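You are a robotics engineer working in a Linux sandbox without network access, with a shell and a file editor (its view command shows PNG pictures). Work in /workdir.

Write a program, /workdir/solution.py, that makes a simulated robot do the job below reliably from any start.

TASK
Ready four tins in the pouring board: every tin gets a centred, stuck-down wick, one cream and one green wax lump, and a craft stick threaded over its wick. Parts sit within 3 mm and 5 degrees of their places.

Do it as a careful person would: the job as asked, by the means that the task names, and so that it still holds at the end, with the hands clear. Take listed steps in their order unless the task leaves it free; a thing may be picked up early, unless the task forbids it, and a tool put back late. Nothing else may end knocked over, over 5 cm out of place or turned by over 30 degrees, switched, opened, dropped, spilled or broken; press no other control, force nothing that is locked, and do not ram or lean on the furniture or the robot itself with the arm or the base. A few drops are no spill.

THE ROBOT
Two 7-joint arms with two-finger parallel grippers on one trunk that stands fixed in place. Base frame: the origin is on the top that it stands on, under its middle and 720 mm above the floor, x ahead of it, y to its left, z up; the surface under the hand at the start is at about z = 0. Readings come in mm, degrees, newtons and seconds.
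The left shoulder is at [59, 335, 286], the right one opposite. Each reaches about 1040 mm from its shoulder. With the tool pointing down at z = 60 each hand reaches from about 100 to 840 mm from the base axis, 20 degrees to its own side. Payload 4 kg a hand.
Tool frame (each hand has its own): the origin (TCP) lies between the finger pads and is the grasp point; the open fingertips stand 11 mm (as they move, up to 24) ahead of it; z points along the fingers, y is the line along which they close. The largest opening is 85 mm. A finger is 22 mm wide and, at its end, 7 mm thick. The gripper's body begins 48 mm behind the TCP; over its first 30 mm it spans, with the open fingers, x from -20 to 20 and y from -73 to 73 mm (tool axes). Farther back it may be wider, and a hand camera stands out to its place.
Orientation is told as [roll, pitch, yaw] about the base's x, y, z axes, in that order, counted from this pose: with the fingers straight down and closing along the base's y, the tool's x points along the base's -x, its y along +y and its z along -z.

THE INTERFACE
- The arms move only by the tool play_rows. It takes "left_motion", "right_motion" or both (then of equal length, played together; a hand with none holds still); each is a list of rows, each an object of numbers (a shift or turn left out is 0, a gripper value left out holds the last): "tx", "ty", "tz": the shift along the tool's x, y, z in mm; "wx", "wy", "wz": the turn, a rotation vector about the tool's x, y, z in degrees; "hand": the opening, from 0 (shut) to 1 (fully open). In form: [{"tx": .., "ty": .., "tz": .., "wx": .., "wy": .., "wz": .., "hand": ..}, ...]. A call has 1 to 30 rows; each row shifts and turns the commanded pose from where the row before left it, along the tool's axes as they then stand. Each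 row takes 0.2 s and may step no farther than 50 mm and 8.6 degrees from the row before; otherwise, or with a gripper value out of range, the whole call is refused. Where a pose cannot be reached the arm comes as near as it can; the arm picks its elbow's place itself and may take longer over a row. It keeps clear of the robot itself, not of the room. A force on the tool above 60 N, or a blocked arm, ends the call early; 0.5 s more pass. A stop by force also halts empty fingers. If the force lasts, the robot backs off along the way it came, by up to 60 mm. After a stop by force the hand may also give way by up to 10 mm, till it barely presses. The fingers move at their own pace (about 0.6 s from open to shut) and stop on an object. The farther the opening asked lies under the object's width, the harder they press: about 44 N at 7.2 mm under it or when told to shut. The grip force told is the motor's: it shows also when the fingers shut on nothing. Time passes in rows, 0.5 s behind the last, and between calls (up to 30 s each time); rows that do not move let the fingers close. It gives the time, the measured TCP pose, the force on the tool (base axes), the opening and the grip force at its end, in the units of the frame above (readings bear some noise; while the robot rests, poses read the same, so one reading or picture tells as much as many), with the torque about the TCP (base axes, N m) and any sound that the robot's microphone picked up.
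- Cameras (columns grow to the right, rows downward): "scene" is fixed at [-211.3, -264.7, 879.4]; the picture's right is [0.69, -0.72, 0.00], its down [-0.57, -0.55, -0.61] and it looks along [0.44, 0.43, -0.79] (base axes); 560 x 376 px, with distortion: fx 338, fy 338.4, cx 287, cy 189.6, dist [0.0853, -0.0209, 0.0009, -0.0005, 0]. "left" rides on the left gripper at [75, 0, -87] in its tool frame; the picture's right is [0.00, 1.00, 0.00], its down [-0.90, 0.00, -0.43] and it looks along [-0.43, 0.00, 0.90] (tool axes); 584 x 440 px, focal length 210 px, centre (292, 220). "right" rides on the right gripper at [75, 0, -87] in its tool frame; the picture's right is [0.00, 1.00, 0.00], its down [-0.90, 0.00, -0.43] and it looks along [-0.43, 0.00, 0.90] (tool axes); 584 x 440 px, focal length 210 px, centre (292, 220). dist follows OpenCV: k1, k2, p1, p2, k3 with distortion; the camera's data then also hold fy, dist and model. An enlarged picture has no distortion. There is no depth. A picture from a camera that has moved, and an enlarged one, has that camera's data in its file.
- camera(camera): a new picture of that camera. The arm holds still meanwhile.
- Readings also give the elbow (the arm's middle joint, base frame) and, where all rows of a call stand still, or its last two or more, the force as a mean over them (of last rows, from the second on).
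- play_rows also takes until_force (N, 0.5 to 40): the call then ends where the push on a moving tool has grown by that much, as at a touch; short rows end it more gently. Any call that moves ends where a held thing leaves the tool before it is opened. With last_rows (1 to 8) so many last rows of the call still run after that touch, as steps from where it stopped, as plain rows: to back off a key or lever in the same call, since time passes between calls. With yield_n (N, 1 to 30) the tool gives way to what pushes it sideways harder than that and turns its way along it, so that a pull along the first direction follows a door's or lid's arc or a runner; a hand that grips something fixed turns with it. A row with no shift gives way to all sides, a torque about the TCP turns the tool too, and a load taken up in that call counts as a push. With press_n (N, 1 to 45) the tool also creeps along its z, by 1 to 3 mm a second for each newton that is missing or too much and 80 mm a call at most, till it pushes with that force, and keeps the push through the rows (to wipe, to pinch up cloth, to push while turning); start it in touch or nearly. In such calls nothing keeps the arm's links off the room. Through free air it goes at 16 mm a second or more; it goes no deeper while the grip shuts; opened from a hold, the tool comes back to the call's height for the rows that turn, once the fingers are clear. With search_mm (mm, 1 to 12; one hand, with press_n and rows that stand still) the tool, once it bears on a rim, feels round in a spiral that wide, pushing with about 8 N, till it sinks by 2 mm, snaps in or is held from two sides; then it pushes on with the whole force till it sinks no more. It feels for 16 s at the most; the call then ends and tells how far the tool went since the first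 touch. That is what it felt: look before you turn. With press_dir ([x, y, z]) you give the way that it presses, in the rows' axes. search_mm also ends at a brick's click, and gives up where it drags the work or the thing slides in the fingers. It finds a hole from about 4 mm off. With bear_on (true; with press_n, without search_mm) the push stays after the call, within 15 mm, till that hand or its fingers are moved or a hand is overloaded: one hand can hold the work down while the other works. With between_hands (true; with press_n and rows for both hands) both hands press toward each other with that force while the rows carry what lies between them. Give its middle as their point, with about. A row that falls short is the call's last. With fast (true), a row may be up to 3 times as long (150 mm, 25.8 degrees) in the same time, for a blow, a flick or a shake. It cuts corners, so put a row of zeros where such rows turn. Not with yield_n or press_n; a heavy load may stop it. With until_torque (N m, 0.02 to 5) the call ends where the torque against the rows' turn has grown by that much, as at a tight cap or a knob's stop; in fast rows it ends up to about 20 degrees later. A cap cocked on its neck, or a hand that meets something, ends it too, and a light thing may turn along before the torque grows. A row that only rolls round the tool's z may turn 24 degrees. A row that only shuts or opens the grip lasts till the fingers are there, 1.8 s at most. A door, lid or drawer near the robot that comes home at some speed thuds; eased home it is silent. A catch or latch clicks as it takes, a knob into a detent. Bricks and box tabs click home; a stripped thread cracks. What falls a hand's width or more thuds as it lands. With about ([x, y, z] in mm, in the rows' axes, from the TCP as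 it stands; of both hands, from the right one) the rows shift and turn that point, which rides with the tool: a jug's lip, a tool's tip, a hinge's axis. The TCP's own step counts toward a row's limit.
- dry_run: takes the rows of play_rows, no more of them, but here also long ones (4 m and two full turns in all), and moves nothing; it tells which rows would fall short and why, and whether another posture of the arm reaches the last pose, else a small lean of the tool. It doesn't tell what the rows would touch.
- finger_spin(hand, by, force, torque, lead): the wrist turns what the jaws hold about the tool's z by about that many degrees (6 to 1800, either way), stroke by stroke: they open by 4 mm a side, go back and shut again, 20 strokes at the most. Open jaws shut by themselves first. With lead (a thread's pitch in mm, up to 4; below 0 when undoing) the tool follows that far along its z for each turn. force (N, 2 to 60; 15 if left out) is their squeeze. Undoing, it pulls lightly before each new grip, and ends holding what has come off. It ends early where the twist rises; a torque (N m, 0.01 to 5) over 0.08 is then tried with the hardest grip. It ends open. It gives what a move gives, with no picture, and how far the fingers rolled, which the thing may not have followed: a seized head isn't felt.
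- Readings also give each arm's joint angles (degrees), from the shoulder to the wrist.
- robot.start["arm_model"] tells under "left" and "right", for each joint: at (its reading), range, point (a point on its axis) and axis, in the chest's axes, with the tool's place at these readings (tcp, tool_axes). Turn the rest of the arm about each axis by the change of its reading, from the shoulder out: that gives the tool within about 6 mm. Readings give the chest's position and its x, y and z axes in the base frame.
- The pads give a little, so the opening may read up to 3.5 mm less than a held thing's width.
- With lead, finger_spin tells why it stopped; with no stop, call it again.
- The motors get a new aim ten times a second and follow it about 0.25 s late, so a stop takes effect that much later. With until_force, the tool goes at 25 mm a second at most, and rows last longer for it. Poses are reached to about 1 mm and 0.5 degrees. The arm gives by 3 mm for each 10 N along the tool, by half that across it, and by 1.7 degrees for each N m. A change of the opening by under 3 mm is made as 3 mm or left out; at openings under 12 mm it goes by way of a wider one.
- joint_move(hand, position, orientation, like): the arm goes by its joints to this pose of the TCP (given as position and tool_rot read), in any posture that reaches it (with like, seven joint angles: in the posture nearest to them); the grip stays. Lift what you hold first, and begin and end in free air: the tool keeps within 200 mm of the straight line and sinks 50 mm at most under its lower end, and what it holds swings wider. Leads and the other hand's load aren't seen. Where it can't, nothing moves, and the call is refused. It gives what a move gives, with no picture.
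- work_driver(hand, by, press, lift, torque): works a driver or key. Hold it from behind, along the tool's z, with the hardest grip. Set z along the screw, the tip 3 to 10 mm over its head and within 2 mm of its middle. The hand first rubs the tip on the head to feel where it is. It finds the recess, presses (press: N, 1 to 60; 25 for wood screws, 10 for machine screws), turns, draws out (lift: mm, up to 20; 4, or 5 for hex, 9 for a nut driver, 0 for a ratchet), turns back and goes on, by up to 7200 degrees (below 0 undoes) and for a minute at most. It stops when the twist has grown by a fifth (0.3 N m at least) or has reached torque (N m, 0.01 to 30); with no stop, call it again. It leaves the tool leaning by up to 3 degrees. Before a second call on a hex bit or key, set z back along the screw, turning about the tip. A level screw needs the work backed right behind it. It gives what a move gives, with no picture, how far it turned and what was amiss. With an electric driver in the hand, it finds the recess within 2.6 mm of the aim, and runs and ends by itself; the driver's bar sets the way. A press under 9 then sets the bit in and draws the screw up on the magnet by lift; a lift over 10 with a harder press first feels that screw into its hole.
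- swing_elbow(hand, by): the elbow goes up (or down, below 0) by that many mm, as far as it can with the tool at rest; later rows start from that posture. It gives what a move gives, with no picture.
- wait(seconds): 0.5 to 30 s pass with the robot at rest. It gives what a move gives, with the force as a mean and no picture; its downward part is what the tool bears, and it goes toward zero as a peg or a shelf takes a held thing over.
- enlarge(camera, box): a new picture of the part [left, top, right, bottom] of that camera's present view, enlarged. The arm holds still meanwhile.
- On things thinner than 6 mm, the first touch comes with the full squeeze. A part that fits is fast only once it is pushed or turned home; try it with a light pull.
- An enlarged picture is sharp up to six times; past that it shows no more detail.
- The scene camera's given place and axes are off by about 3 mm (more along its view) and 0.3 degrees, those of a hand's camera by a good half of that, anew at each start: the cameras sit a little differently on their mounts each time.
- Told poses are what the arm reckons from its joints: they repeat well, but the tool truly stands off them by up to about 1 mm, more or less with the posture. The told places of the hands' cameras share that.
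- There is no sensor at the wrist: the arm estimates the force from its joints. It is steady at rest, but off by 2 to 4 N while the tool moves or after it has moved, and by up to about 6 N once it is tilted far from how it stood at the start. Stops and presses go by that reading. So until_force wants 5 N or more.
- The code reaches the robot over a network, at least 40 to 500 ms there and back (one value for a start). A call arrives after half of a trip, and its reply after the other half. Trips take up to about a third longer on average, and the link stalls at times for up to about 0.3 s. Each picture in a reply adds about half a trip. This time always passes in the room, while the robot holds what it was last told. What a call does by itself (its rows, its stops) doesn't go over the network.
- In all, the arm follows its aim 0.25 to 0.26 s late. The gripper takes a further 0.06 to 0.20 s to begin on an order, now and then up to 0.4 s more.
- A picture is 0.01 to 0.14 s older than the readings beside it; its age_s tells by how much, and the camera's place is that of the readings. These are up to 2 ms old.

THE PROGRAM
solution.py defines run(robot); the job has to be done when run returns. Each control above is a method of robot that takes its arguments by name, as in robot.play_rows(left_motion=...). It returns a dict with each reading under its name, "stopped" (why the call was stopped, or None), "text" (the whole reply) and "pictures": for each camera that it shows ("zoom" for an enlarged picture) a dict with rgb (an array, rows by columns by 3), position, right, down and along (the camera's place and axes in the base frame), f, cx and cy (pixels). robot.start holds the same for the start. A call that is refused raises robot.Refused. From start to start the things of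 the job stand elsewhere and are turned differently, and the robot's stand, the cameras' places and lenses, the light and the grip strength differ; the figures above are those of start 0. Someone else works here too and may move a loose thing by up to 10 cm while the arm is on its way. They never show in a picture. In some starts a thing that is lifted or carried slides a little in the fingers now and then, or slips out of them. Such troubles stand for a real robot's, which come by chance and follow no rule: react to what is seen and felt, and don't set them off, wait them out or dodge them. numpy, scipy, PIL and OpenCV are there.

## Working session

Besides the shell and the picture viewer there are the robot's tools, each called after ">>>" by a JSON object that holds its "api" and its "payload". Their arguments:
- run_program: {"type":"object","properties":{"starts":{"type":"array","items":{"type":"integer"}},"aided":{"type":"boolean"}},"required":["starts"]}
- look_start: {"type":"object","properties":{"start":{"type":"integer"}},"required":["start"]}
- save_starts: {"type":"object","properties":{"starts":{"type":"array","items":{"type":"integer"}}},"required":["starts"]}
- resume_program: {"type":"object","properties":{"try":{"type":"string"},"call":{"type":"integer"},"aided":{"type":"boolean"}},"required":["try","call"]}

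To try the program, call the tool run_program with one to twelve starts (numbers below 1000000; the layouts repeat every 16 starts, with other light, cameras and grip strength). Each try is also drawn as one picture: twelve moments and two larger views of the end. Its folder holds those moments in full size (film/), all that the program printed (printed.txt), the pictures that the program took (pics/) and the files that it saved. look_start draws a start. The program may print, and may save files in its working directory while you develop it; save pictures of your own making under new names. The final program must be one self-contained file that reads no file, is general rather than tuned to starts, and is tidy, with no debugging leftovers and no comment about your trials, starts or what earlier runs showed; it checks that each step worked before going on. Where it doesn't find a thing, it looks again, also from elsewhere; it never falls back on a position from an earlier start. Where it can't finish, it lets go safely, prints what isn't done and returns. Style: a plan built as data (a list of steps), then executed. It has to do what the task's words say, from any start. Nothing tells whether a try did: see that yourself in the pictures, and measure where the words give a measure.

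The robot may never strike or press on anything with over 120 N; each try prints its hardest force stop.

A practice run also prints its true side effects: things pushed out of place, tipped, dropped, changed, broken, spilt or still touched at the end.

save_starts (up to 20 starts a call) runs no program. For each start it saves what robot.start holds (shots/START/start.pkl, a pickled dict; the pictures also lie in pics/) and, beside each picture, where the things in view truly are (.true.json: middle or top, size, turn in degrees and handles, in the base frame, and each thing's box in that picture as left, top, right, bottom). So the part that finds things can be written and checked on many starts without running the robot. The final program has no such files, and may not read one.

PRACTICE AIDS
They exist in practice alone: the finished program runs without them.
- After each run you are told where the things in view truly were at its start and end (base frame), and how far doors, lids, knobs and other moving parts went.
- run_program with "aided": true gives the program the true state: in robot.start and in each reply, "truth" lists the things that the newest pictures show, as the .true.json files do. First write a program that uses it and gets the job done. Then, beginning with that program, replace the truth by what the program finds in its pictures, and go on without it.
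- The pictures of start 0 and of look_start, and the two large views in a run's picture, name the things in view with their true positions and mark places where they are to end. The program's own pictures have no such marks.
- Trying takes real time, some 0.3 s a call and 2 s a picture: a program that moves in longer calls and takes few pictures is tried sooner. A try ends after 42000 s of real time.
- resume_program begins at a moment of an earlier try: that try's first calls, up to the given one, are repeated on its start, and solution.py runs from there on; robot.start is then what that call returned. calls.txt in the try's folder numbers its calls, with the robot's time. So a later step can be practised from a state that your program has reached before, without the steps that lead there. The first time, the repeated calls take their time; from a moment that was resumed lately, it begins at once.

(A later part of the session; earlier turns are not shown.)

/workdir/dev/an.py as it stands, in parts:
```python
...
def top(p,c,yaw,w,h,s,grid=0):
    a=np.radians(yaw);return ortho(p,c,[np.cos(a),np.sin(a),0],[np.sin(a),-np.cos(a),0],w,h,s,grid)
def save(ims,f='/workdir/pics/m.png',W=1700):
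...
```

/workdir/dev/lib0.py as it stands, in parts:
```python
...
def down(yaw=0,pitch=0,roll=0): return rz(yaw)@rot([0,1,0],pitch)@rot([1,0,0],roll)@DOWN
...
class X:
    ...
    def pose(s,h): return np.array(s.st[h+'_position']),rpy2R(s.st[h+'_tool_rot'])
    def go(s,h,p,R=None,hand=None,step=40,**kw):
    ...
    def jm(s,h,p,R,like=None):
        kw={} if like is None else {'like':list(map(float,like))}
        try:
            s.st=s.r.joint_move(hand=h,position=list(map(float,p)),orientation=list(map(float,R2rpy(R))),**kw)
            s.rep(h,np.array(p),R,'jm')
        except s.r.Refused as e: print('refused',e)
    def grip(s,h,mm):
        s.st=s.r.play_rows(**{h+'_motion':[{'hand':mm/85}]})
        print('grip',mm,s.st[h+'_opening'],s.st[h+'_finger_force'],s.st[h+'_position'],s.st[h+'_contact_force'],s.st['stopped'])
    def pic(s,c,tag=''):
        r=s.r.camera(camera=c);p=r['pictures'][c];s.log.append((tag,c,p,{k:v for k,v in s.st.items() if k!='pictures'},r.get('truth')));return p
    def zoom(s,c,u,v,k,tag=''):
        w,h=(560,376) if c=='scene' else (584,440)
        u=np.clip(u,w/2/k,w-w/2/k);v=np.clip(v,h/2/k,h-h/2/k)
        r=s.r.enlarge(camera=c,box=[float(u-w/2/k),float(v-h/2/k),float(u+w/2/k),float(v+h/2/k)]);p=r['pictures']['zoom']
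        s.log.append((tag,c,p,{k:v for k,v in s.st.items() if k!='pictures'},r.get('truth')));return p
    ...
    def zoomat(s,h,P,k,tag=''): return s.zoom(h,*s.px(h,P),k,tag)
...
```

```bash
cd /workdir/dev; python3 -c "
from an import *
L=pickle.load(open('../runs/005_start4/log.pkl','rb'))
a=cv2.resize(L[4][2]['rgb'][80:400,30:584],None,fx=2.5,fy=2.5,interpolation=cv2.INTER_CUBIC)
L=pickle.load(open('../runs/004_start4/log.pkl','rb'))
b=top(L[9][2],[268+38*.87,118+38*.492,17],29.5,70,70,8,10)
c=top(L[8][2],[268+114*.87,118+114*.492,17],29.5,70,70,8,10)
L=pickle.load(open('../runs/008_start4/log.pkl','rb'))
d=L[1][2]['rgb']
save([a,b,c,d],W=1750)
"
```

```text
(no output)
```

View /workdir/pics/m.png

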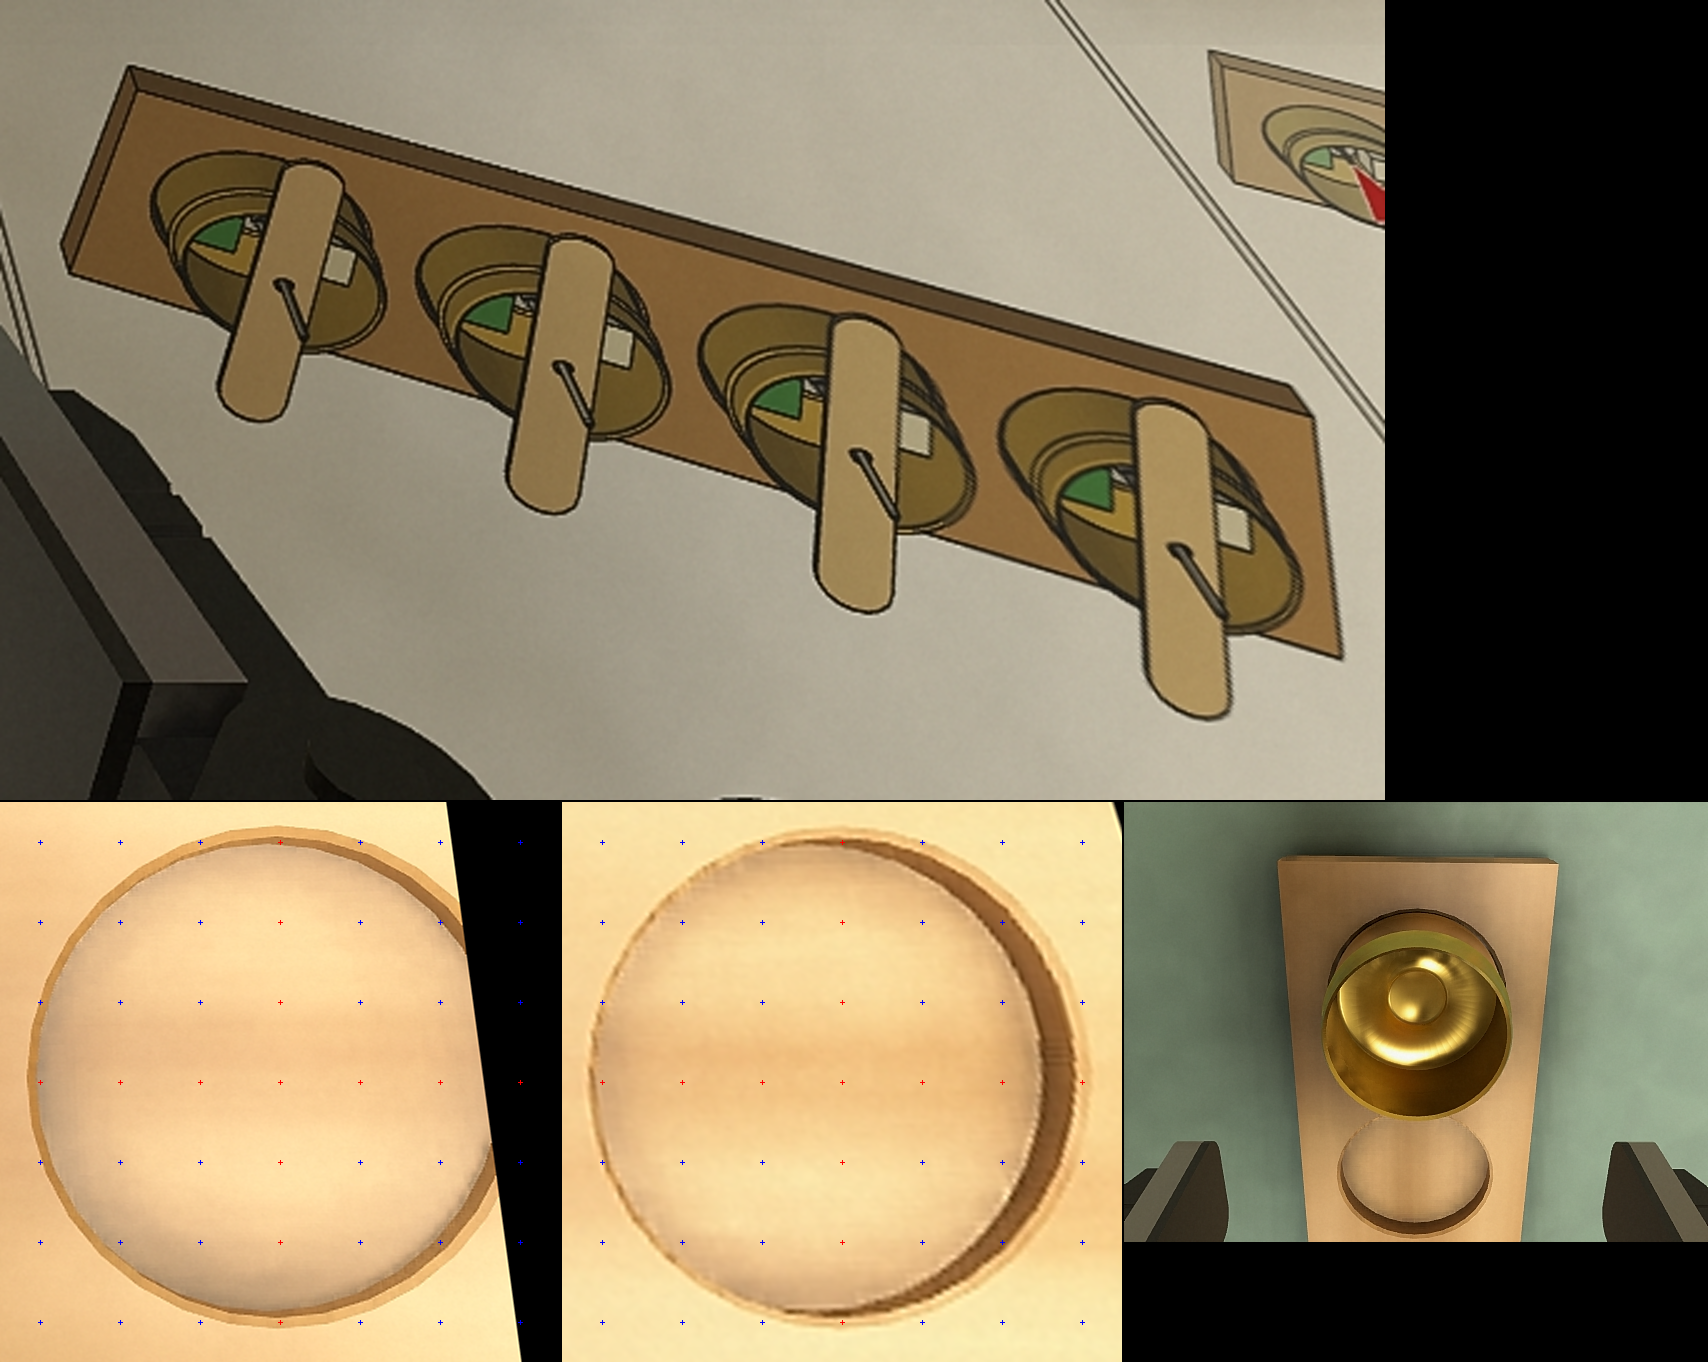

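```bash
cd /workdir; cat > dev/hdr.py <<'E'
def run(robot):
    x=X(robot);L='left';Rr='right'
    x.rep=lambda *a:None
    def rows(rs,q=False,**kw):
        x.st=robot.play_rows(left_motion=rs,**kw)
        if not q or x.st['stopped']: print(rs[0],len(rs),x.st['left_position'],x.st['left_contact_force'],x.st['left_opening'],(x.st['stopped'] or '')[28:70],[(k,v) for k,v in x.st.items() if not k.startswith(('left','right','chest','stopped','te','ti','tr','pic','head'))])
    def tr(n,p):
        for t in x.st['truth']:
            if n in t['name'] and np.linalg.norm(np.array(t['centre'][:2])-p[:2])<35: print('   T',n,t['centre'],t['yaw'],t['tilt'],t['foot_top_z'])
    def J(p,y,pt=0): x.jm(L,p,down(y,pt),like=[20,30,0,100,0,50,-80])
E
cat > dev/e6.py <<'E'
    x.go(Rr,[500,-400,330],down(0))
    c=np.array([367.2,174.2])
    J([*c,80],-150);x.grip(L,0);J([*c,48],-150);rows([{'tz':2}]*12,until_force=6)
    J([*c,50],-150);J([*(c+[33,19]),48],-150);rows([{'tz':2}]*12,until_force=6);rows([{'tz':-45,'hand':1}]*2,1)
    J([461,376,130],-90);J([461,376,44],-90);x.grip(L,50);rows([{'tz':-40}]*2)
    J([*c,90],-150);J([*c,66],-150);x.pic(L)
    for d in ([0,0],[.7,0],[-.7,0],[0,.7],[0,-.7],[-.7,.7]):
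        J([*(c+d),66],-150)
        rows([{'tz':1.5}]*12,until_force=6);tr('tin',c);tr('board',np.array([268,118]))
    J([*c,64],-150)
    rows([{}]*10,press_n=12,search_mm=3);tr('tin',c);print(x.st['stopped'])
    rows([{'wz':2}]*8+[{'wz':-2}]*8,press_n=8);tr('tin',c)
    x.grip(L,75);rows([{'tz':-45}],1);x.grip(L,0);tr('tin',c);rows([{'tz':45}],1)
    rows([{'tz':2}]*15,until_force=6);tr('tin',c)
    for k in range(6): rows([{'tz':3},{},{}]);tr('tin',c)
    rows([{'tz':-45}]*2,1);tr('tin',c)
E
cat dev/lib0.py dev/hdr.py dev/e6.py > solution.py
```

```text
(no output)
```

>>> {"api": "run_program", "payload": {"starts": [4], "aided": true}}

```text
start 4: the program ran to its end; ended at 96 s after 43 calls; force stops 0; side effects: none; picture: runs/009_start4/film.png
truly, at the start (base frame, mm): pouring board middle [268.0, 118.0, 9.0], turned 30.0 degrees; sticky-footed wick middle [240.0, -114.0, 37.0], turned 5.0 degrees; soy wax lump middle [501.0, 192.0, 9.0], turned 107.0 degrees; green wax lump middle [303.0, 642.0, 9.0], turned -104.0 degrees; drilled craft stick middle [469.0, -144.0, 15.0], turned -119.0 degrees; small gold tin middle [461.0, 376.0, 20.0], turned 91.0 degrees; sticky-footed wick middle [244.0, -159.0, 37.0], turned 5.0 degrees; soy wax lump middle [154.0, 672.0, 9.0], turned -15.0 degrees; green wax lump middle [458.0, 446.0, 9.0], turned -68.0 degrees; drilled craft stick middle [445.0, -186.0, 15.0], turned -119.0 degrees; small gold tin middle [271.0, 369.0, 20.0], turned 113.0 degrees; sticky-footed wick middle [247.0, -205.0, 37.0], turned 5.0 degrees; soy wax lump middle [376.0, 551.0, 15.0], turned -92.0 degrees; green wax lump middle [450.0, 311.0, 9.0], turned 58.0 degrees; drilled craft stick middle [422.0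, -228.0, 15.0], turned -119.0 degrees; small gold tin middle [427.0, 622.0, 20.0], turned -131.0 degrees
truly, at the end (base frame, mm): pouring board middle [276.0, 107.0, 9.0], turned 35.0 degrees; sticky-footed wick middle [240.0, -114.0, 37.0], turned 5.0 degrees; soy wax lump middle [501.0, 192.0, 9.0], turned 107.0 degrees; drilled craft stick middle [469.0, -144.0, 15.0], turned -119.0 degrees; small gold tin middle [369.0, 172.0, 28.0], turned 40.0 degrees; sticky-footed wick middle [244.0, -159.0, 37.0], turned 5.0 degrees; soy wax lump middle [154.0, 672.0, 9.0], turned -15.0 degrees; green wax lump middle [458.0, 446.0, 9.0], turned -68.0 degrees; drilled craft stick middle [445.0, -186.0, 15.0], turned -119.0 degrees; small gold tin middle [271.0, 369.0, 20.0], turned 113.0 degrees; sticky-footed wick middle [247.0, -205.0, 37.0], turned 5.0 degrees; green wax lump middle [450.0, 311.0, 9.0], turned 58.0 degrees; drilled craft stick middle [422.0, -228.0, 15.0], turned -119.0 degrees; sticky-footed wick middle [251.0, -251.0, 37.0], turned 5.0 degrees; soy wax lump middle [339.0, 405.0, 9.0], turned 168.0 degrees; green wax lump middle [174.0, 330.0, 9.0], turned 45.0 degrees
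, 58.6] [-1.3, 0.8, -0.1] 58.9 : the force on the tool changed by as much []
   T tin [367.0, 174.0, 34.0] 31.0 0 [14.0, 55.0]
   T board [268.0, 118.0, 9.0] 30.0 0 [0.0, 17.0]
{'tz': 1.5} 12 [368.1, 174.1, 58.8] [-1.9, 0.0, 1.3] 58.9 : the force on the tool changed by as much []
   T tin [368.0, 174.0, 35.0] 31.0 1 [14.0, 55.0]
   T board [269.0, 117.0, 9.0] 29.0 0 [0.0, 17.0]
{'tz': 1.5} 12 [366.4, 174.1, 59.1] [-0.2, -0.4, -1.2] 58.9 : the force on the tool changed by as much []
   T tin [366.0, 174.0, 35.0] 31.0 1 [14.0, 55.0]
   T board [267.0, 117.0, 9.0] 29.0 0 [0.0, 18.0]
{'tz': 1.5} 12 [367.5, 175.0, 58.8] [0.4, 0.2, -1.5] 58.9 : the force on the tool changed by as much []
   T tin [367.0, 175.0, 35.0] 31.0 1 [14.0, 55.0]
   T board [268.0, 118.0, 9.0] 29.0 0 [0.0, 17.0]
{'tz': 1.5} 12 [367.2, 173.1, 58.6] [-1.0, 0.1, -1.4] 58.9 : the force on the tool changed by as much []
   T tin [367.0, 173.0, 35.0] 31.0 1 [14.0, 55.0]
   T board [268.0, 117.0, 9.0] 29.0 0 [0.0, 17.0]
{'tz': 1.5} 12 [366.6, 174.8, 58.8] [0.0, -0.4, -2.4] 58.9 : the force on the tool changed by as much []
   T tin [366.0, 175.0, 35.0] 31.0 1 [14.0, 55.0]
   T board [267.0, 118.0, 9.0] 29.0 0 [0.0, 17.0]
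{} 10 [368.2, 171.8, 54.7] [-0.9, -2.1, 6.1] 58.9  [('the left tool went since the first touch', [1.2, -2.3, -3.8])]
   T tin [368.0, 171.0, 32.0] 35.0 1 [11.0, 52.0]
None
{'wz': 2} 16 [368.7, 172.5, 52.4] [-0.5, 1.1, 4.4] 57.9  []
   T tin [368.0, 172.0, 31.0] 40.0 2 [9.0, 52.0]
grip 75 75.2 0.1 [368.5, 172.7, 52.6] [-0.3, 0.2, 0.0] None
grip 0 0.0 34.4 [368.1, 172.6, 94.4] [-1.1, 0.5, -0.4] None
   T tin [368.0, 172.0, 31.0] 40.0 2 [9.0, 52.0]
{'tz': 2} 15 [368.4, 172.5, 38.0] [-1.0, -1.0, 1.0] 0.0 : the force on the tool changed by as much []
   T tin [368.0, 172.0, 31.0] 40.0 2 [9.0, 52.0]
{'tz': 3} 3 [368.5, 172.4, 37.7] [-2.2, -0.3, 7.2] 0.0  []
   T tin [368.0, 172.0, 31.0] 40.0 2 [9.0, 52.0]
{'tz': 3} 3 [368.7, 172.2, 36.7] [-3.2, 0.7, 13.5] 0.0  []
   T tin [368.0, 172.0, 30.0] 40.0 2 [9.0, 51.0]
{'tz': 3} 3 [368.8, 172.2, 36.1] [-3.4, -0.4, 18.5] 0.0  []
   T tin [369.0, 173.0, 30.0] 40.0 1 [9.0, 50.0]
{'tz': 3} 3 [369.1, 172.2, 34.6] [-3.5, 0.5, 21.1] 0.0  []
   T tin [369.0, 172.0, 28.0] 40.0 0 [8.0, 48.0]
{'tz': 3} 3 [369.0, 172.2, 34.5] [-3.6, 2.2, 29.7] 0.0  []
   T tin [369.0, 172.0, 28.0] 40.0 0 [8.0, 48.0]
{'tz': 3} 3 [369.0, 172.2, 34.4] [-4.9, 3.0, 37.3] 0.0  []
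   T tin [369.0, 172.0, 28.0] 40.0 0 [8.0, 48.0]
   T tin [369.0, 172.0, 28.0] 40.0 0 [8.0, 48.0]
```

```bash
cd /workdir; D=$(ls -d runs/* | tail -1); head -20 $D/printed.txt | cut -c1-200
```

```text
grip 0 0.0 31.5 [367.2, 173.7, 80.1] [-0.3, 0.3, -0.7] None
{'tz': 2} 12 [367.5, 173.8, 31.9] [0.7, -0.3, 0.1] 0.0 ): the force on the tool changed by as muc []
{'tz': 2} 12 [400.7, 193.3, 41.0] [0.0, 0.1, 0.6] 0.0 : the force on the tool changed by as much []
grip 50 58.9 42.7 [461.0, 376.5, 44.1] [0.6, -0.3, -0.3] None
{'tz': -40} 2 [460.4, 375.8, 124.9] [-0.8, 0.3, -0.3] 58.9  []
{'tz': 1.5} 12 [367.3, 174.9, 58.6] [-1.3, 0.8, -0.1] 58.9 : the force on the tool changed by as much []
   T tin [367.0, 174.0, 34.0] 31.0 0 [14.0, 55.0]
   T board [268.0, 118.0, 9.0] 30.0 0 [0.0, 17.0]
{'tz': 1.5} 12 [368.1, 174.1, 58.8] [-1.9, 0.0, 1.3] 58.9 : the force on the tool changed by as much []
   T tin [368.0, 174.0, 35.0] 31.0 1 [14.0, 55.0]
   T board [269.0, 117.0, 9.0] 29.0 0 [0.0, 17.0]
{'tz': 1.5} 12 [366.4, 174.1, 59.1] [-0.2, -0.4, -1.2] 58.9 : the force on the tool changed by as much []
   T tin [366.0, 174.0, 35.0] 31.0 1 [14.0, 55.0]
   T board [267.0, 117.0, 9.0] 29.0 0 [0.0, 18.0]
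{'tz': 1.5} 12 [367.5, 175.0, 58.8] [0.4, 0.2, -1.5] 58.9 : the force on the tool changed by as much []
   T tin [367.0, 175.0, 35.0] 31.0 1 [14.0, 55.0]
   T board [268.0, 118.0, 9.0] 29.0 0 [0.0, 17.0]
{'tz': 1.5} 12 [367.2, 173.1, 58.6] [-1.0, 0.1, -1.4] 58.9 : the force on the tool changed by as much []
   T tin [367.0, 173.0, 35.0] 31.0 1 [14.0, 55.0]
   T board [268.0, 117.0, 9.0] 29.0 0 [0.0, 17.0]
```

```bash
cd /workdir
cat > dev/e7.py <<'E'
    c=np.array([368.8,172.2]);w=np.array([240,-114])
    J([*w,150],-90);x.grip(L,25);J([*w,62],-90);x.grip(L,0)
    rows([{'tz':-1}]*5+[{'tz':-20}]*4)
    J([*c,140],-90);x.zoom(L,292,200,3);J([*c,76],-90)
    rows([{'tz':1}]*12,until_force=5);tr('wick',c)
    for d in (2,4,6,9,13):
        rows([{'tz':d/4}]*4+[{}]*6);tr('wick',c)
        f=x.st['left_contact_force'][2]/2.6
        rows([{'tz':-f}],1);rows([{'tz':-1.5},{},{}]);tr('wick',c);rows([{'tz':1.5}],1)
    x.grip(L,14);rows([{'tz':-45}]*2,1);x.zoomat(L,[*c,50],3);tr('wick',c)
    x.save()
E
cat dev/lib0.py dev/hdr.py dev/e7.py > solution.py
```

```text
(no output)
```

>>> {"api": "resume_program", "payload": {"try": "009_start4", "call": 43, "aided": true}}

```text
start 4: the program ran to its end; ended at 152 s after 32 calls; force stops 0; side effects: none; picture: runs/010_start4/film.png
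truly, at the start (base frame, mm): pouring board middle [268.0, 118.0, 9.0], turned 30.0 degrees; sticky-footed wick middle [240.0, -114.0, 37.0], turned 5.0 degrees; soy wax lump middle [501.0, 192.0, 9.0], turned 107.0 degrees; green wax lump middle [303.0, 642.0, 9.0], turned -104.0 degrees; drilled craft stick middle [469.0, -144.0, 15.0], turned -119.0 degrees; small gold tin middle [461.0, 376.0, 20.0], turned 91.0 degrees; sticky-footed wick middle [244.0, -159.0, 37.0], turned 5.0 degrees; soy wax lump middle [154.0, 672.0, 9.0], turned -15.0 degrees; green wax lump middle [458.0, 446.0, 9.0], turned -68.0 degrees; drilled craft stick middle [445.0, -186.0, 15.0], turned -119.0 degrees; small gold tin middle [271.0, 369.0, 20.0], turned 113.0 degrees; sticky-footed wick middle [247.0, -205.0, 37.0], turned 5.0 degrees; soy wax lump middle [376.0, 551.0, 15.0], turned -92.0 degrees; green wax lump middle [450.0, 311.0, 9.0], turned 58.0 degrees; drilled craft stick middle [422.0, -228.0, 15.0], turned -119.0 degrees; small gold tin middle [427.0, 622.0, 20.0], turned -131.0 degrees
truly, at the end (base frame, mm): pouring board middle [275.0, 107.0, 9.0], turned 35.0 degrees; sticky-footed wick middle [369.0, 174.0, 45.0], turned 8.0 degrees; soy wax lump middle [501.0, 192.0, 9.0], turned 107.0 degrees; green wax lump middle [303.0, 642.0, 9.0], turned -104.0 degrees; drilled craft stick middle [469.0, -144.0, 15.0], turned -119.0 degrees; small gold tin middle [369.0, 173.0, 28.0], turned 40.0 degrees; sticky-footed wick middle [244.0, -159.0, 37.0], turned 5.0 degrees; soy wax lump middle [154.0, 672.0, 9.0], turned -15.0 degrees; green wax lump middle [458.0, 446.0, 9.0], turned -68.0 degrees; drilled craft stick middle [445.0, -186.0, 15.0], turned -119.0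 degrees; small gold tin middle [271.0, 369.0, 20.0], turned 113.0 degrees; sticky-footed wick middle [247.0, -205.0, 37.0], turned 5.0 degrees; soy wax lump middle [376.0, 551.0, 15.0], turned -92.0 degrees; green wax lump middle [450.0, 311.0, 9.0], turned 58.0 degrees; drilled craft stick middle [422.0, -228.0, 15.0], turned -119.0 degrees; small gold tin middle [427.0, 622.0, 20.0], turned -131.0 degrees
grip 25 24.8 0.2 [239.7, -114.4, 149.7] [-0.9, -0.3, -0.1] None
grip 0 2.4 36.5 [240.1, -114.4, 61.7] [-0.8, 0.2, 0.3] None
{'tz': -1} 9 [240.5, -114.6, 147.3] [-0.4, -0.5, 0.1] 2.4  []
{'tz': 1} 12 [369.1, 172.3, 69.2] [-0.2, -0.4, -0.4] 2.4 ): the force on the tool changed by as muc []
   T wick [369.0, 173.0, 45.0] 5.0 0 [11.0, 78.0]
{'tz': 0.5} 10 [369.2, 172.2, 69.2] [-1.0, 0.2, 4.7] 2.4  []
   T wick [369.0, 173.0, 45.0] 6.0 0 [11.0, 78.0]
{'tz': -1.5} 3 [369.3, 172.3, 70.2] [0.3, 0.1, -1.2] 2.4  []
   T wick [369.0, 173.0, 46.0] 6.0 0 [12.0, 79.0]
{'tz': 1.0} 10 [369.2, 172.5, 68.9] [-3.0, 1.0, 9.2] 2.4  []
   T wick [369.0, 173.0, 45.0] 6.0 0 [11.0, 78.0]
{'tz': -1.5} 3 [369.1, 172.4, 70.2] [-1.7, -1.2, -0.8] 2.4  []
   T wick [369.0, 173.0, 46.0] 6.0 0 [12.0, 79.0]
{'tz': 1.5} 10 [368.7, 171.5, 69.0] [-3.8, 0.4, 18.0] 2.4  []
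   T wick [369.0, 173.0, 44.0] 6.0 0 [11.0, 78.0]
{'tz': -1.5} 3 [368.4, 172.3, 70.6] [0.1, 0.3, 0.0] 2.4  []
   T wick [369.0, 173.0, 46.0] 7.0 0 [13.0, 80.0]
{'tz': 2.25} 10 [369.2, 172.0, 68.9] [-2.9, 1.2, 19.3] 2.4  []
   T wick [369.0, 173.0, 44.0] 7.0 0 [11.0, 78.0]
{'tz': -1.5} 3 [368.9, 172.1, 69.0] [0.0, 0.1, 0.3] 2.4  []
   T wick [369.0, 173.0, 44.0] 7.0 0 [11.0, 78.0]
{'tz': 3.25} 10 [369.0, 171.7, 64.4] [-4.0, 1.5, 22.4] 2.4  []
   T wick [369.0, 173.0, 44.0] 7.0 0 [11.0, 78.0]
{'tz': -1.5} 3 [368.6, 172.6, 65.3] [-0.2, 0.8, -0.5] 2.4  []
   T wick [369.0, 174.0, 45.0] 8.0 0 [12.0, 79.0]
grip 14 14.1 0.1 [368.9, 172.4, 63.3] [0.2, 0.4, 0.5] None
   T wick [369.0, 174.0, 45.0] 8.0 0 [11.0, 78.0]
```

```bash
cd /workdir; cat > dev/e8.py <<'E'
    c=np.array([368.8,172.2]);w=np.array([240,-114]);t=np.array([427,622])
    J([*w,150],-90);x.grip(L,25);J([*w,62],-90);x.grip(L,0)
    rows([{'tz':-1}]*5+[{'tz':-20}]*4,1)
    J([400,300,150],-90);J([*t,140],0);x.zoom(L,292,200,3);J([*t,68],0)
    rows([{'tz':1}]*12,until_force=5);tr('wick',t)
    for d in (0,3,7):
        rows([{'tz':d/4}]*4+[{}]*20)
        f=x.st['left_contact_force'][2]/2.6
        rows([{'tz':-f}]+[{'tz':-.5}]*8+[{}]*3,1);tr('wick',t);tr('tin',t);rows([{'tz':4}],1)
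    rows([{'tz':-20}]*4,1);tr('tin',t)
    J([400,300,150],-90);J([*c,140],-90);x.zoom(L,292,200,3);J([*c,76],-90)
    rows([{'tz':1}]*12,until_force=5);tr('wick',c)
    x.grip(L,7)
    rows([{'tz':2}]*22,until_force=6);tr('wick',c)
    for k in range(4): rows([{'tz':4.5},{},{},{}])
    rows([{'tz':-20},{'tz':-20}],1);x.grip(L,0)
    for k in range(4): rows([{'tz':-1},{},{}]);tr('wick',c)
    x.save()
E
cat dev/lib0.py dev/hdr.py dev/e8.py > solution.py
```

```text
(no output)
```

>>> {"api": "resume_program", "payload": {"try": "009_start4", "call": 43, "aided": true}}

```text
start 4: the program ran to its end; ended at 180 s after 37 calls; force stops 1, the hardest at 79 N; side effects: pour wick is still touched; picture: runs/011_start4/film.png
truly, at the start (base frame, mm): pouring board middle [268.0, 118.0, 9.0], turned 30.0 degrees; sticky-footed wick middle [240.0, -114.0, 37.0], turned 5.0 degrees; soy wax lump middle [501.0, 192.0, 9.0], turned 107.0 degrees; green wax lump middle [303.0, 642.0, 9.0], turned -104.0 degrees; drilled craft stick middle [469.0, -144.0, 15.0], turned -119.0 degrees; small gold tin middle [461.0, 376.0, 20.0], turned 91.0 degrees; sticky-footed wick middle [244.0, -159.0, 37.0], turned 5.0 degrees; soy wax lump middle [154.0, 672.0, 9.0], turned -15.0 degrees; green wax lump middle [458.0, 446.0, 9.0], turned -68.0 degrees; drilled craft stick middle [445.0, -186.0, 15.0], turned -119.0 degrees; small gold tin middle [271.0, 369.0, 20.0], turned 113.0 degrees; sticky-footed wick middle [247.0, -205.0, 37.0], turned 5.0 degrees; soy wax lump middle [376.0, 551.0, 15.0], turned -92.0 degrees; green wax lump middle [450.0, 311.0, 9.0], turned 58.0 degrees; drilled craft stick middle [422.0, -228.0, 15.0], turned -119.0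 degrees; small gold tin middle [427.0, 622.0, 20.0], turned -131.0 degrees
truly, at the end (base frame, mm): pouring board middle [276.0, 107.0, 9.0], turned 35.0 degrees; sticky-footed wick middle [370.0, 171.0, 88.0], turned 10.0 degrees; soy wax lump middle [501.0, 192.0, 9.0], turned 107.0 degrees; drilled craft stick middle [469.0, -144.0, 15.0], turned -119.0 degrees; small gold tin middle [369.0, 173.0, 28.0], turned 40.0 degrees; sticky-footed wick middle [244.0, -159.0, 37.0], turned 4.0 degrees; soy wax lump middle [154.0, 672.0, 9.0], turned -15.0 degrees; green wax lump middle [458.0, 446.0, 9.0], turned -68.0 degrees; drilled craft stick middle [445.0, -186.0, 15.0], turned -119.0 degrees; small gold tin middle [271.0, 369.0, 20.0], turned 113.0 degrees; sticky-footed wick middle [247.0, -205.0, 37.0], turned 4.0 degrees; green wax lump middle [450.0, 311.0, 9.0], turned 58.0 degrees; drilled craft stick middle [422.0, -228.0, 15.0], turned -119.0 degrees; small gold tin middle [371.0, 172.0, 72.0], turned 143.0 degrees; sticky-footed wick middle [251.0, -251.0, 37.0], turned 4.0 degrees; soy wax lump middle [339.0, 405.0, 9.0], turned 168.0 degrees
grip 25 24.8 0.1 [239.9, -114.1, 150.1] [-0.5, -1.1, 0.0] None
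grip 0 2.4 36.8 [240.0, -114.2, 62.2] [-0.7, 0.1, 0.4] None
{'tz': 1} 12 [427.5, 622.2, 61.2] [-0.3, -0.2, 0.5] 2.4 ): the force on the tool changed by as muc []
   T wick [427.0, 622.0, 36.0] 96.0 0 [3.0, 70.0]
{'tz': 0.0} 24 [427.5, 622.2, 61.3] [-0.2, -0.2, 0.3] 2.4  []
   T wick [426.0, 622.0, 41.0] 96.0 0 [7.0, 74.0]
   T tin [426.0, 622.0, 24.0] -130.0 0 [4.0, 44.0]
{'tz': 0.75} 24 [427.3, 622.5, 61.3] [-2.8, -1.7, 6.4] 2.4  []
   T wick [426.0, 622.0, 39.0] 97.0 0 [6.0, 73.0]
   T tin [426.0, 622.0, 23.0] -129.0 0 [3.0, 43.0]
{'tz': 1.75} 24 [427.1, 622.6, 61.4] [-4.5, -2.9, 16.4] 2.4  []
   T wick [426.0, 622.0, 38.0] 98.0 0 [5.0, 72.0]
   T tin [426.0, 622.0, 22.0] -129.0 0 [2.0, 42.0]
   T tin [426.0, 622.0, 99.0] -128.0 0 [78.0, 119.0]
{'tz': 1} 12 [369.3, 171.7, 76.3] [-0.1, 1.3, 2.7] 2.4 ): the force on the tool changed by as muc []
   T wick [369.0, 172.0, 84.0] 9.0 0 [51.0, 118.0]
grip 7 7.2 0.1 [369.2, 172.5, 76.3] [-0.5, 0.8, 0.2] None
{'tz': 2} 22 [369.0, 172.7, 76.5] [-1.5, 0.7, 0.1] 7.2 : the force on the tool changed by as much []
   T wick [371.0, 173.0, 84.0] 8.0 0 [51.0, 118.0]
{'tz': 4.5} 4 [369.1, 172.6, 76.1] [-2.8, 2.9, 11.1] 7.2  []
{'tz': 4.5} 4 [369.4, 172.6, 75.9] [-5.5, 3.4, 21.0] 8.0  []
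{'tz': 4.5} 4 [370.6, 171.7, 74.7] [-3.2, 2.3, 28.4] 2.4  []
{'tz': 4.5} 4 [370.9, 171.1, 76.0] [-1.5, 0.1, 4.6] 2.4 : the force on the tool passed its limit a [('stops so far', '1, the hardest at 79 N')]
{'tz': -20} 2 [369.9, 171.5, 114.4] [-0.2, 0.0, -0.9] 6.7 : the held thing left the tool; the comman [('stops so far', '1, the hardest at 79 N')]
grip 0 2.4 37.0 [369.9, 171.5, 114.3] [-0.3, 0.0, -1.0] None
{'tz': -1} 3 [369.9, 171.5, 115.3] [-0.5, -0.6, 0.1] 2.4  [('stops so far', '1, the hardest at 79 N')]
   T wick [371.0, 171.0, 86.0] 9.0 1 [52.0, 119.0]
{'tz': -1} 3 [369.9, 171.5, 116.1] [-0.8, -0.2, -0.6] 2.4  [('stops so far', '1, the hardest at 79 N')]
   T wick [371.0, 171.0, 86.0] 10.0 1 [53.0, 120.0]
{'tz': -1} 3 [370.1, 171.5, 117.2] [-1.8, 0.8, -0.3] 2.4  [('stops so far', '1, the hardest at 79 N')]
   T wick [371.0, 171.0, 87.0] 10.0 1 [54.0, 121.0]
{'tz': -1} 3 [370.1, 171.7, 118.1] [-1.9, -0.3, 0.0] 2.4  [('stops so far', '1, the hardest at 79 N')]
   T wick [370.0, 171.0, 88.0] 10.0 1 [55.0, 122.0]
```

```bash
cd /workdir; cat > dev/e9.py <<'E'
    c=np.array([368.8,171.8]);w=np.array([240,-114]);t=np.array([427,622]);b=np.array([276,107])
    def get(w):
        J([*w,150],-90);x.grip(L,25);J([*w,62],-90);x.grip(L,0)
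        rows([{'tz':-1}]*5+[{'tz':-20}]*4,1)
    get(w)
    J([*c,140],-90);x.zoom(L,292,200,3);J([*c,76],-90)
    rows([{'tz':1}]*12,until_force=5);tr('wick',c);tr('tin',c)
    rows([{'tz':1}]*2+[{}]*20)
    rows([{'tz':-1}]*2,1)
    for k in range(4):
        rows([{'tz':-.25}]*(2,2,6,16)[k]+[{}]*3);tr('wick',c);tr('board',b)
    x.pic(L)
    z=[q for q in x.st['truth'] if 'board' in q['name']][0]['foot_top_z'][1]
    if z>19:
        rows([{'tz':1}]*6);x.grip(L,14);rows([{'tz':-40}]*2,1);get(np.array([244,-159]))
    else: rows([{'tz':-20}]*4,1)
    J([400,300,150],-90);J([*t,140],0);x.zoom(L,292,200,3);J([*(t+[2,0]),68],0)
    rows([{'tz':1}]*12+[{'tz':-1}]*5,until_force=5,last_rows=5);tr('wick',t);tr('tin',t)
    rows([{'tz':1}]*12,until_force=5);rows([{'tz':-1}]*5);tr('wick',t);tr('tin',t)
    rows([{'tz':1}]*12,until_force=5);rows([{'tz':2}]+[{}]*20+[{'tz':-1}]*7);tr('wick',t);tr('tin',t)
E
cat dev/lib0.py dev/hdr.py dev/e9.py > solution.py
```

```text
(no output)
```

>>> {"api": "resume_program", "payload": {"try": "009_start4", "call": 43, "aided": true}}

```text
start 4: the program ran to its end; ended at 161 s after 26 calls; force stops 0; side effects: pour wick is still touched; picture: runs/012_start4/film.png
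truly, at the start (base frame, mm): pouring board middle [268.0, 118.0, 9.0], turned 30.0 degrees; sticky-footed wick middle [240.0, -114.0, 37.0], turned 5.0 degrees; soy wax lump middle [501.0, 192.0, 9.0], turned 107.0 degrees; green wax lump middle [303.0, 642.0, 9.0], turned -104.0 degrees; drilled craft stick middle [469.0, -144.0, 15.0], turned -119.0 degrees; small gold tin middle [461.0, 376.0, 20.0], turned 91.0 degrees; sticky-footed wick middle [244.0, -159.0, 37.0], turned 5.0 degrees; soy wax lump middle [154.0, 672.0, 9.0], turned -15.0 degrees; green wax lump middle [458.0, 446.0, 9.0], turned -68.0 degrees; drilled craft stick middle [445.0, -186.0, 15.0], turned -119.0 degrees; small gold tin middle [271.0, 369.0, 20.0], turned 113.0 degrees; sticky-footed wick middle [247.0, -205.0, 37.0], turned 5.0 degrees; soy wax lump middle [376.0, 551.0, 15.0], turned -92.0 degrees; green wax lump middle [450.0, 311.0, 9.0], turned 58.0 degrees; drilled craft stick middle [422.0, -228.0, 15.0], turned -119.0 degrees; small gold tin middle [427.0, 622.0, 20.0], turned -131.0 degrees
truly, at the end (base frame, mm): pouring board middle [276.0, 107.0, 9.0], turned 35.0 degrees; sticky-footed wick middle [428.0, 622.0, 41.0], turned 127.0 degrees; soy wax lump middle [501.0, 192.0, 9.0], turned 107.0 degrees; drilled craft stick middle [469.0, -144.0, 15.0], turned -119.0 degrees; small gold tin middle [369.0, 172.0, 28.0], turned 40.0 degrees; sticky-footed wick middle [244.0, -159.0, 37.0], turned 4.0 degrees; soy wax lump middle [154.0, 672.0, 9.0], turned -15.0 degrees; green wax lump middle [458.0, 446.0, 9.0], turned -68.0 degrees; drilled craft stick middle [445.0, -186.0, 15.0], turned -119.0 degrees; small gold tin middle [271.0, 369.0, 20.0], turned 113.0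 degrees; sticky-footed wick middle [247.0, -205.0, 37.0], turned 4.0 degrees; soy wax lump middle [376.0, 551.0, 15.0], turned -92.0 degrees; green wax lump middle [450.0, 311.0, 9.0], turned 58.0 degrees; drilled craft stick middle [422.0, -228.0, 15.0], turned -119.0 degrees; small gold tin middle [427.0, 622.0, 25.0], turned -132.0 degrees; sticky-footed wick middle [251.0, -251.0, 37.0], turned 4.0 degrees
grip 25 24.8 0.1 [239.9, -114.1, 150.1] [-0.5, -1.1, 0.0] None
grip 0 2.4 36.8 [240.0, -114.2, 62.2] [-0.6, 0.1, 0.3] None
{'tz': 1} 12 [368.7, 171.6, 69.4] [-0.2, -0.7, 0.5] 2.4 ): the force on the tool changed by as muc []
   T wick [369.0, 172.0, 45.0] 5.0 0 [11.0, 78.0]
   T tin [369.0, 172.0, 28.0] 40.0 0 [8.0, 48.0]
{'tz': 1} 22 [368.8, 171.6, 69.3] [-1.1, -0.1, 5.3] 2.4  []
{'tz': -0.25} 5 [368.8, 171.6, 69.3] [-0.1, -0.7, 0.2] 2.4  []
   T wick [369.0, 172.0, 45.0] 6.0 0 [11.0, 78.0]
   T board [276.0, 107.0, 9.0] 35.0 0 [0.0, 17.0]
{'tz': -0.25} 5 [368.5, 171.7, 70.3] [0.4, 0.0, -1.4] 2.4  []
   T wick [369.0, 172.0, 45.0] 6.0 0 [12.0, 79.0]
   T board [276.0, 107.0, 9.0] 35.0 0 [0.0, 17.0]
{'tz': -0.25} 9 [368.4, 171.5, 71.2] [-0.3, 0.2, 0.4] 2.4  []
   T wick [369.0, 172.0, 46.0] 6.0 0 [13.0, 80.0]
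   T board [276.0, 107.0, 9.0] 35.0 0 [0.0, 17.0]
{'tz': -0.25} 19 [368.7, 171.5, 74.4] [-0.2, -0.2, 0.2] 2.4  []
   T wick [369.0, 172.0, 49.0] 7.0 0 [16.0, 83.0]
   T board [276.0, 107.0, 9.0] 35.0 0 [0.0, 17.0]
{'tz': 1} 17 [428.5, 622.0, 65.7] [0.7, -0.1, -0.3] 2.4  [('a touch in row 10; it went on from row 13', '')]
   T wick [428.0, 622.0, 41.0] 129.0 0 [7.0, 74.0]
   T tin [426.0, 622.0, 24.0] -131.0 0 [4.0, 44.0]
{'tz': 1} 12 [429.1, 622.6, 60.9] [-0.5, -1.2, -0.2] 2.4 : the force on the tool changed by as much []
{'tz': -1} 5 [429.0, 622.0, 65.7] [-0.7, -1.1, -0.5] 2.4  []
   T wick [428.0, 622.0, 41.0] 128.0 0 [8.0, 75.0]
   T tin [426.0, 622.0, 20.0] -131.0 0 [0.0, 40.0]
{'tz': 1} 12 [428.8, 622.7, 60.9] [0.1, 0.4, 2.2] 2.4 : the force on the tool changed by as much []
{'tz': 2} 28 [429.2, 621.8, 65.9] [-0.6, -0.1, 0.7] 2.4  []
   T wick [428.0, 622.0, 42.0] 127.0 0 [8.0, 75.0]
   T tin [427.0, 622.0, 25.0] -132.0 0 [5.0, 45.0]
```

```bash
cd /workdir; cat > dev/e10.py <<'E'
    t=np.array([427,622])
    def T(n): 
        return [q for q in x.st['truth'] if n in q['name'] and np.linalg.norm(np.array(q['centre'][:2])-x.st['left_position'][:2])<75][0]
    def R(rs,**kw): x.st=robot.play_rows(left_motion=rs,**kw)
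    x.zoom(L,292,200,3)
    def rep(tag,f=None):
        a,b=T('tin'),T('wick');print(tag,'STUCK' if a['foot_top_z'][0]>1 else 'free',a['centre'],a['yaw'],a['tilt'],b['centre'],b['yaw'],b['tilt'],f)
    for k in range(6):
        R([{'tz':1}]*12,until_force=5);R([{'tz':-1}]*5);rep('touch')
    for d,n in ((.5,1),(.5,15),(2,1),(2,15),(5,1),(5,15)):
      for k in range(3):
        R([{'tz':1}]*12,until_force=5);R([{'tz':d}]+[{}]*n);f=x.st['left_contact_force'];R([{'tz':-d}]+[{'tz':-1}]*5);rep(f'press{d},{n}',f)
    R([{'tz':-30}]*4);rep('up')
    for k in range(3): R([{'wy':6}]*5);rep('tilt')
    R([{'wy':-6}]*15);R([{'tz':30}]*3);rep('back')
    R([{'tz':-100},{}],fast=True);rep('jerk')
E
cat dev/lib0.py dev/hdr.py dev/e10.py > solution.py; tail -2 runs/012_start4/calls.txt
```

```text
68 154.7 s play_rows
69 161.1 s play_rows
```

>>> {"api": "resume_program", "payload": {"try": "012_start4", "call": 69, "aided": true}}

```text
start 4: the program ran to its end; ended at 333 s after 74 calls; force stops 0; side effects: pour wick is still touched; picture: runs/013_start4/film.png
truly, at the start (base frame, mm): pouring board middle [268.0, 118.0, 9.0], turned 30.0 degrees; sticky-footed wick middle [240.0, -114.0, 37.0], turned 5.0 degrees; soy wax lump middle [501.0, 192.0, 9.0], turned 107.0 degrees; green wax lump middle [303.0, 642.0, 9.0], turned -104.0 degrees; drilled craft stick middle [469.0, -144.0, 15.0], turned -119.0 degrees; small gold tin middle [461.0, 376.0, 20.0], turned 91.0 degrees; sticky-footed wick middle [244.0, -159.0, 37.0], turned 5.0 degrees; soy wax lump middle [154.0, 672.0, 9.0], turned -15.0 degrees; green wax lump middle [458.0, 446.0, 9.0], turned -68.0 degrees; drilled craft stick middle [445.0, -186.0, 15.0], turned -119.0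 degrees; small gold tin middle [271.0, 369.0, 20.0], turned 113.0 degrees; sticky-footed wick middle [247.0, -205.0, 37.0], turned 5.0 degrees; soy wax lump middle [376.0, 551.0, 15.0], turned -92.0 degrees; green wax lump middle [450.0, 311.0, 9.0], turned 58.0 degrees; drilled craft stick middle [422.0, -228.0, 15.0], turned -119.0 degrees; small gold tin middle [427.0, 622.0, 20.0], turned -131.0 degrees
truly, at the end (base frame, mm): pouring board middle [276.0, 107.0, 9.0], turned 35.0 degrees; sticky-footed wick middle [437.0, 621.0, 174.0], turned 106.0 degrees; soy wax lump middle [501.0, 192.0, 9.0], turned 107.0 degrees; green wax lump middle [303.0, 642.0, 9.0], turned -104.0 degrees; drilled craft stick middle [469.0, -144.0, 15.0], turned -119.0 degrees; small gold tin middle [369.0, 172.0, 28.0], turned 40.0 degrees; sticky-footed wick middle [244.0, -159.0, 37.0], turned 4.0 degrees; green wax lump middle [458.0, 446.0, 9.0], turned -68.0 degrees; drilled craft stick middle [445.0, -186.0, 15.0], turned -119.0 degrees; small gold tin middle [271.0, 369.0, 20.0], turned 113.0 degrees; sticky-footed wick middle [247.0, -205.0, 37.0], turned 4.0 degrees; soy wax lump middle [376.0, 551.0, 15.0], turned -92.0 degrees; green wax lump middle [450.0, 311.0, 9.0], turned 58.0 degrees; drilled craft stick middle [422.0, -228.0, 15.0], turned -119.0 degrees; small gold tin middle [445.0, 621.0, 160.0], turned -114.0 degrees; sticky-footed wick middle [251.0, -251.0, 37.0], turned 4.0 degrees
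, 25.0] -121.0 0 [428.0, 622.0, 41.0] 109.0 0 None
touch STUCK [426.0, 621.0, 25.0] -120.0 0 [428.0, 622.0, 41.0] 109.0 0 None
touch STUCK [427.0, 622.0, 25.0] -120.0 0 [429.0, 622.0, 41.0] 109.0 0 None
touch STUCK [427.0, 622.0, 25.0] -120.0 0 [429.0, 622.0, 41.0] 109.0 0 None
touch STUCK [427.0, 622.0, 25.0] -120.0 0 [429.0, 622.0, 41.0] 109.0 0 None
press0.5,1 STUCK [426.0, 622.0, 25.0] -120.0 0 [429.0, 622.0, 41.0] 109.0 0 [0.0, -1.0, 0.4]
press0.5,1 STUCK [426.0, 621.0, 25.0] -120.0 0 [428.0, 622.0, 41.0] 110.0 0 [-0.9, -0.2, -0.2]
press0.5,1 STUCK [427.0, 622.0, 25.0] -120.0 0 [429.0, 622.0, 41.0] 110.0 0 [0.7, 0.2, 1.1]
press0.5,15 STUCK [427.0, 622.0, 25.0] -120.0 0 [429.0, 622.0, 41.0] 110.0 0 [-1.9, 0.5, 0.2]
press0.5,15 STUCK [426.0, 621.0, 25.0] -119.0 0 [428.0, 622.0, 41.0] 110.0 0 [-0.8, -0.1, 0.3]
press0.5,15 STUCK [427.0, 622.0, 25.0] -119.0 0 [429.0, 622.0, 41.0] 110.0 0 [-0.5, 0.4, 0.1]
press2,1 STUCK [427.0, 622.0, 25.0] -119.0 0 [429.0, 622.0, 42.0] 110.0 0 [-1.9, -0.8, 5.0]
press2,1 STUCK [426.0, 622.0, 25.0] -119.0 0 [428.0, 622.0, 41.0] 110.0 0 [-1.1, -1.7, 4.3]
press2,1 STUCK [426.0, 622.0, 25.0] -119.0 0 [428.0, 622.0, 41.0] 110.0 0 [-1.6, -1.1, 4.9]
press2,15 STUCK [426.0, 622.0, 25.0] -119.0 0 [428.0, 622.0, 42.0] 110.0 0 [-2.5, -0.1, 4.0]
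press2,15 STUCK [426.0, 622.0, 25.0] -119.0 0 [428.0, 622.0, 41.0] 110.0 0 [-1.7, -0.9, 3.2]
press2,15 STUCK [426.0, 622.0, 25.0] -119.0 0 [428.0, 622.0, 42.0] 110.0 0 [-1.3, -0.5, 5.7]
press5,1 STUCK [426.0, 622.0, 25.0] -119.0 0 [428.0, 622.0, 41.0] 110.0 0 [-2.8, -1.1, 10.3]
press5,1 free [426.0, 622.0, 20.0] -119.0 0 [428.0, 622.0, 41.0] 110.0 0 [-2.0, -1.7, 11.2]
press5,1 STUCK [426.0, 622.0, 25.0] -119.0 0 [428.0, 623.0, 41.0] 111.0 0 [-2.4, -1.0, 9.3]
press5,15 STUCK [426.0, 622.0, 25.0] -119.0 0 [428.0, 622.0, 41.0] 110.0 0 [-2.8, -1.7, 10.7]
press5,15 STUCK [426.0, 622.0, 25.0] -119.0 0 [428.0, 622.0, 41.0] 110.0 0 [-2.5, -1.6, 10.9]
press5,15 STUCK [426.0, 622.0, 25.0] -119.0 0 [428.0, 622.0, 41.0] 110.0 0 [-1.9, -1.3, 10.9]
up STUCK [426.0, 622.0, 146.0] -119.0 0 [428.0, 622.0, 162.0] 110.0 0 None
tilt STUCK [405.0, 622.0, 152.0] -116.0 30 [416.0, 622.0, 165.0] 108.0 30 None
tilt STUCK [395.0, 622.0, 163.0] -109.0 52 [409.0, 622.0, 172.0] 103.0 52 None
tilt STUCK [394.0, 622.0, 163.0] -109.0 53 [409.0, 622.0, 172.0] 102.0 53 None
back STUCK [506.0, 622.0, 80.0] -114.0 37 [498.0, 622.0, 94.0] 106.0 37 None
jerk STUCK [445.0, 621.0, 160.0] -114.0 37 [437.0, 622.0, 174.0] 106.0 37 None
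```

```bash
cd /workdir
cat > dev/e11.py <<'E'
    t=np.array([440,30.]);w=np.array([240,-114])
    def T(n): 
        return min([q for q in x.st['truth'] if n in q['name']],key=lambda q:np.linalg.norm(np.array(q['centre'][:2])-t))
    def R(rs,**kw): x.st=robot.play_rows(left_motion=rs,**kw)
    def Q(rs,**kw): x.st=robot.play_rows(right_motion=rs,**kw)
    R([{'hand':1}]);J([461,376,130],-90);J([461,376,44],-90);R([{'hand':.55}]);R([{'tz':-40}]*2)
    J([*t,124],-90);J([*t,44.5],-90);R([{'hand':1}]);R([{'tz':-50}]*2)
    J([*w,150],-90);R([{'hand':.3}]);J([*w,66],-90);R([{'hand':0}]);R([{'tz':-1}]*5+[{'tz':-20}]*4)
    J([*t,200],-140)
    x.jm(Rr,[t[0]-80,t[1]-75,120],down(223,60),like=[45,30,0,110,0,-20,0]);x.go(Rr,[*t,22]);Q([{'hand':.55}])
    x.pic(L);J([*t,90],-140)
    P={'open pressing 5N':[{'tz':2},{},{},{},{},{'hand':.2}],'open at touch':[{'hand':.2}],'unload then open':[{'tz':2},{},{},{},{'tz':-2},{},{},{'hand':.2}],'side load, open':[{'tz':2},{'ty':.4},{},{},{'ty':-.4},{},{},{'hand':.2}]}
    for name,rs in P.items():
      for k in range(5):
        J([*t,70],-140);R([{'tz':1}]*12,until_force=5);z=x.st['left_position'][2];R(rs);R([{'tz':-40}]*3)
        p,RR=x.pose(Rr)
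        Q([{'tx':34.6,'tz':-20}]*2+[{'wz':15}]*4+[{}]*2);a,b=T('tin'),T('wick')
        print(name,z,'tilts',a['tilt'],b['tilt'],round(np.linalg.norm(np.array(a['centre'])-b['centre']),1))
        Q([{'wz':-15}]*4+[{'tx':-34.6,'tz':20}]*2)
        if abs(a['tilt']-b['tilt'])>4: return
        b=T('wick');J([*b['centre'][:2],66],-140);R([{'hand':0}]+[{'tz':-1}]*5)
E
cat dev/lib0.py dev/hdr.py dev/e11.py > solution.py
```

```text
(no output)
```

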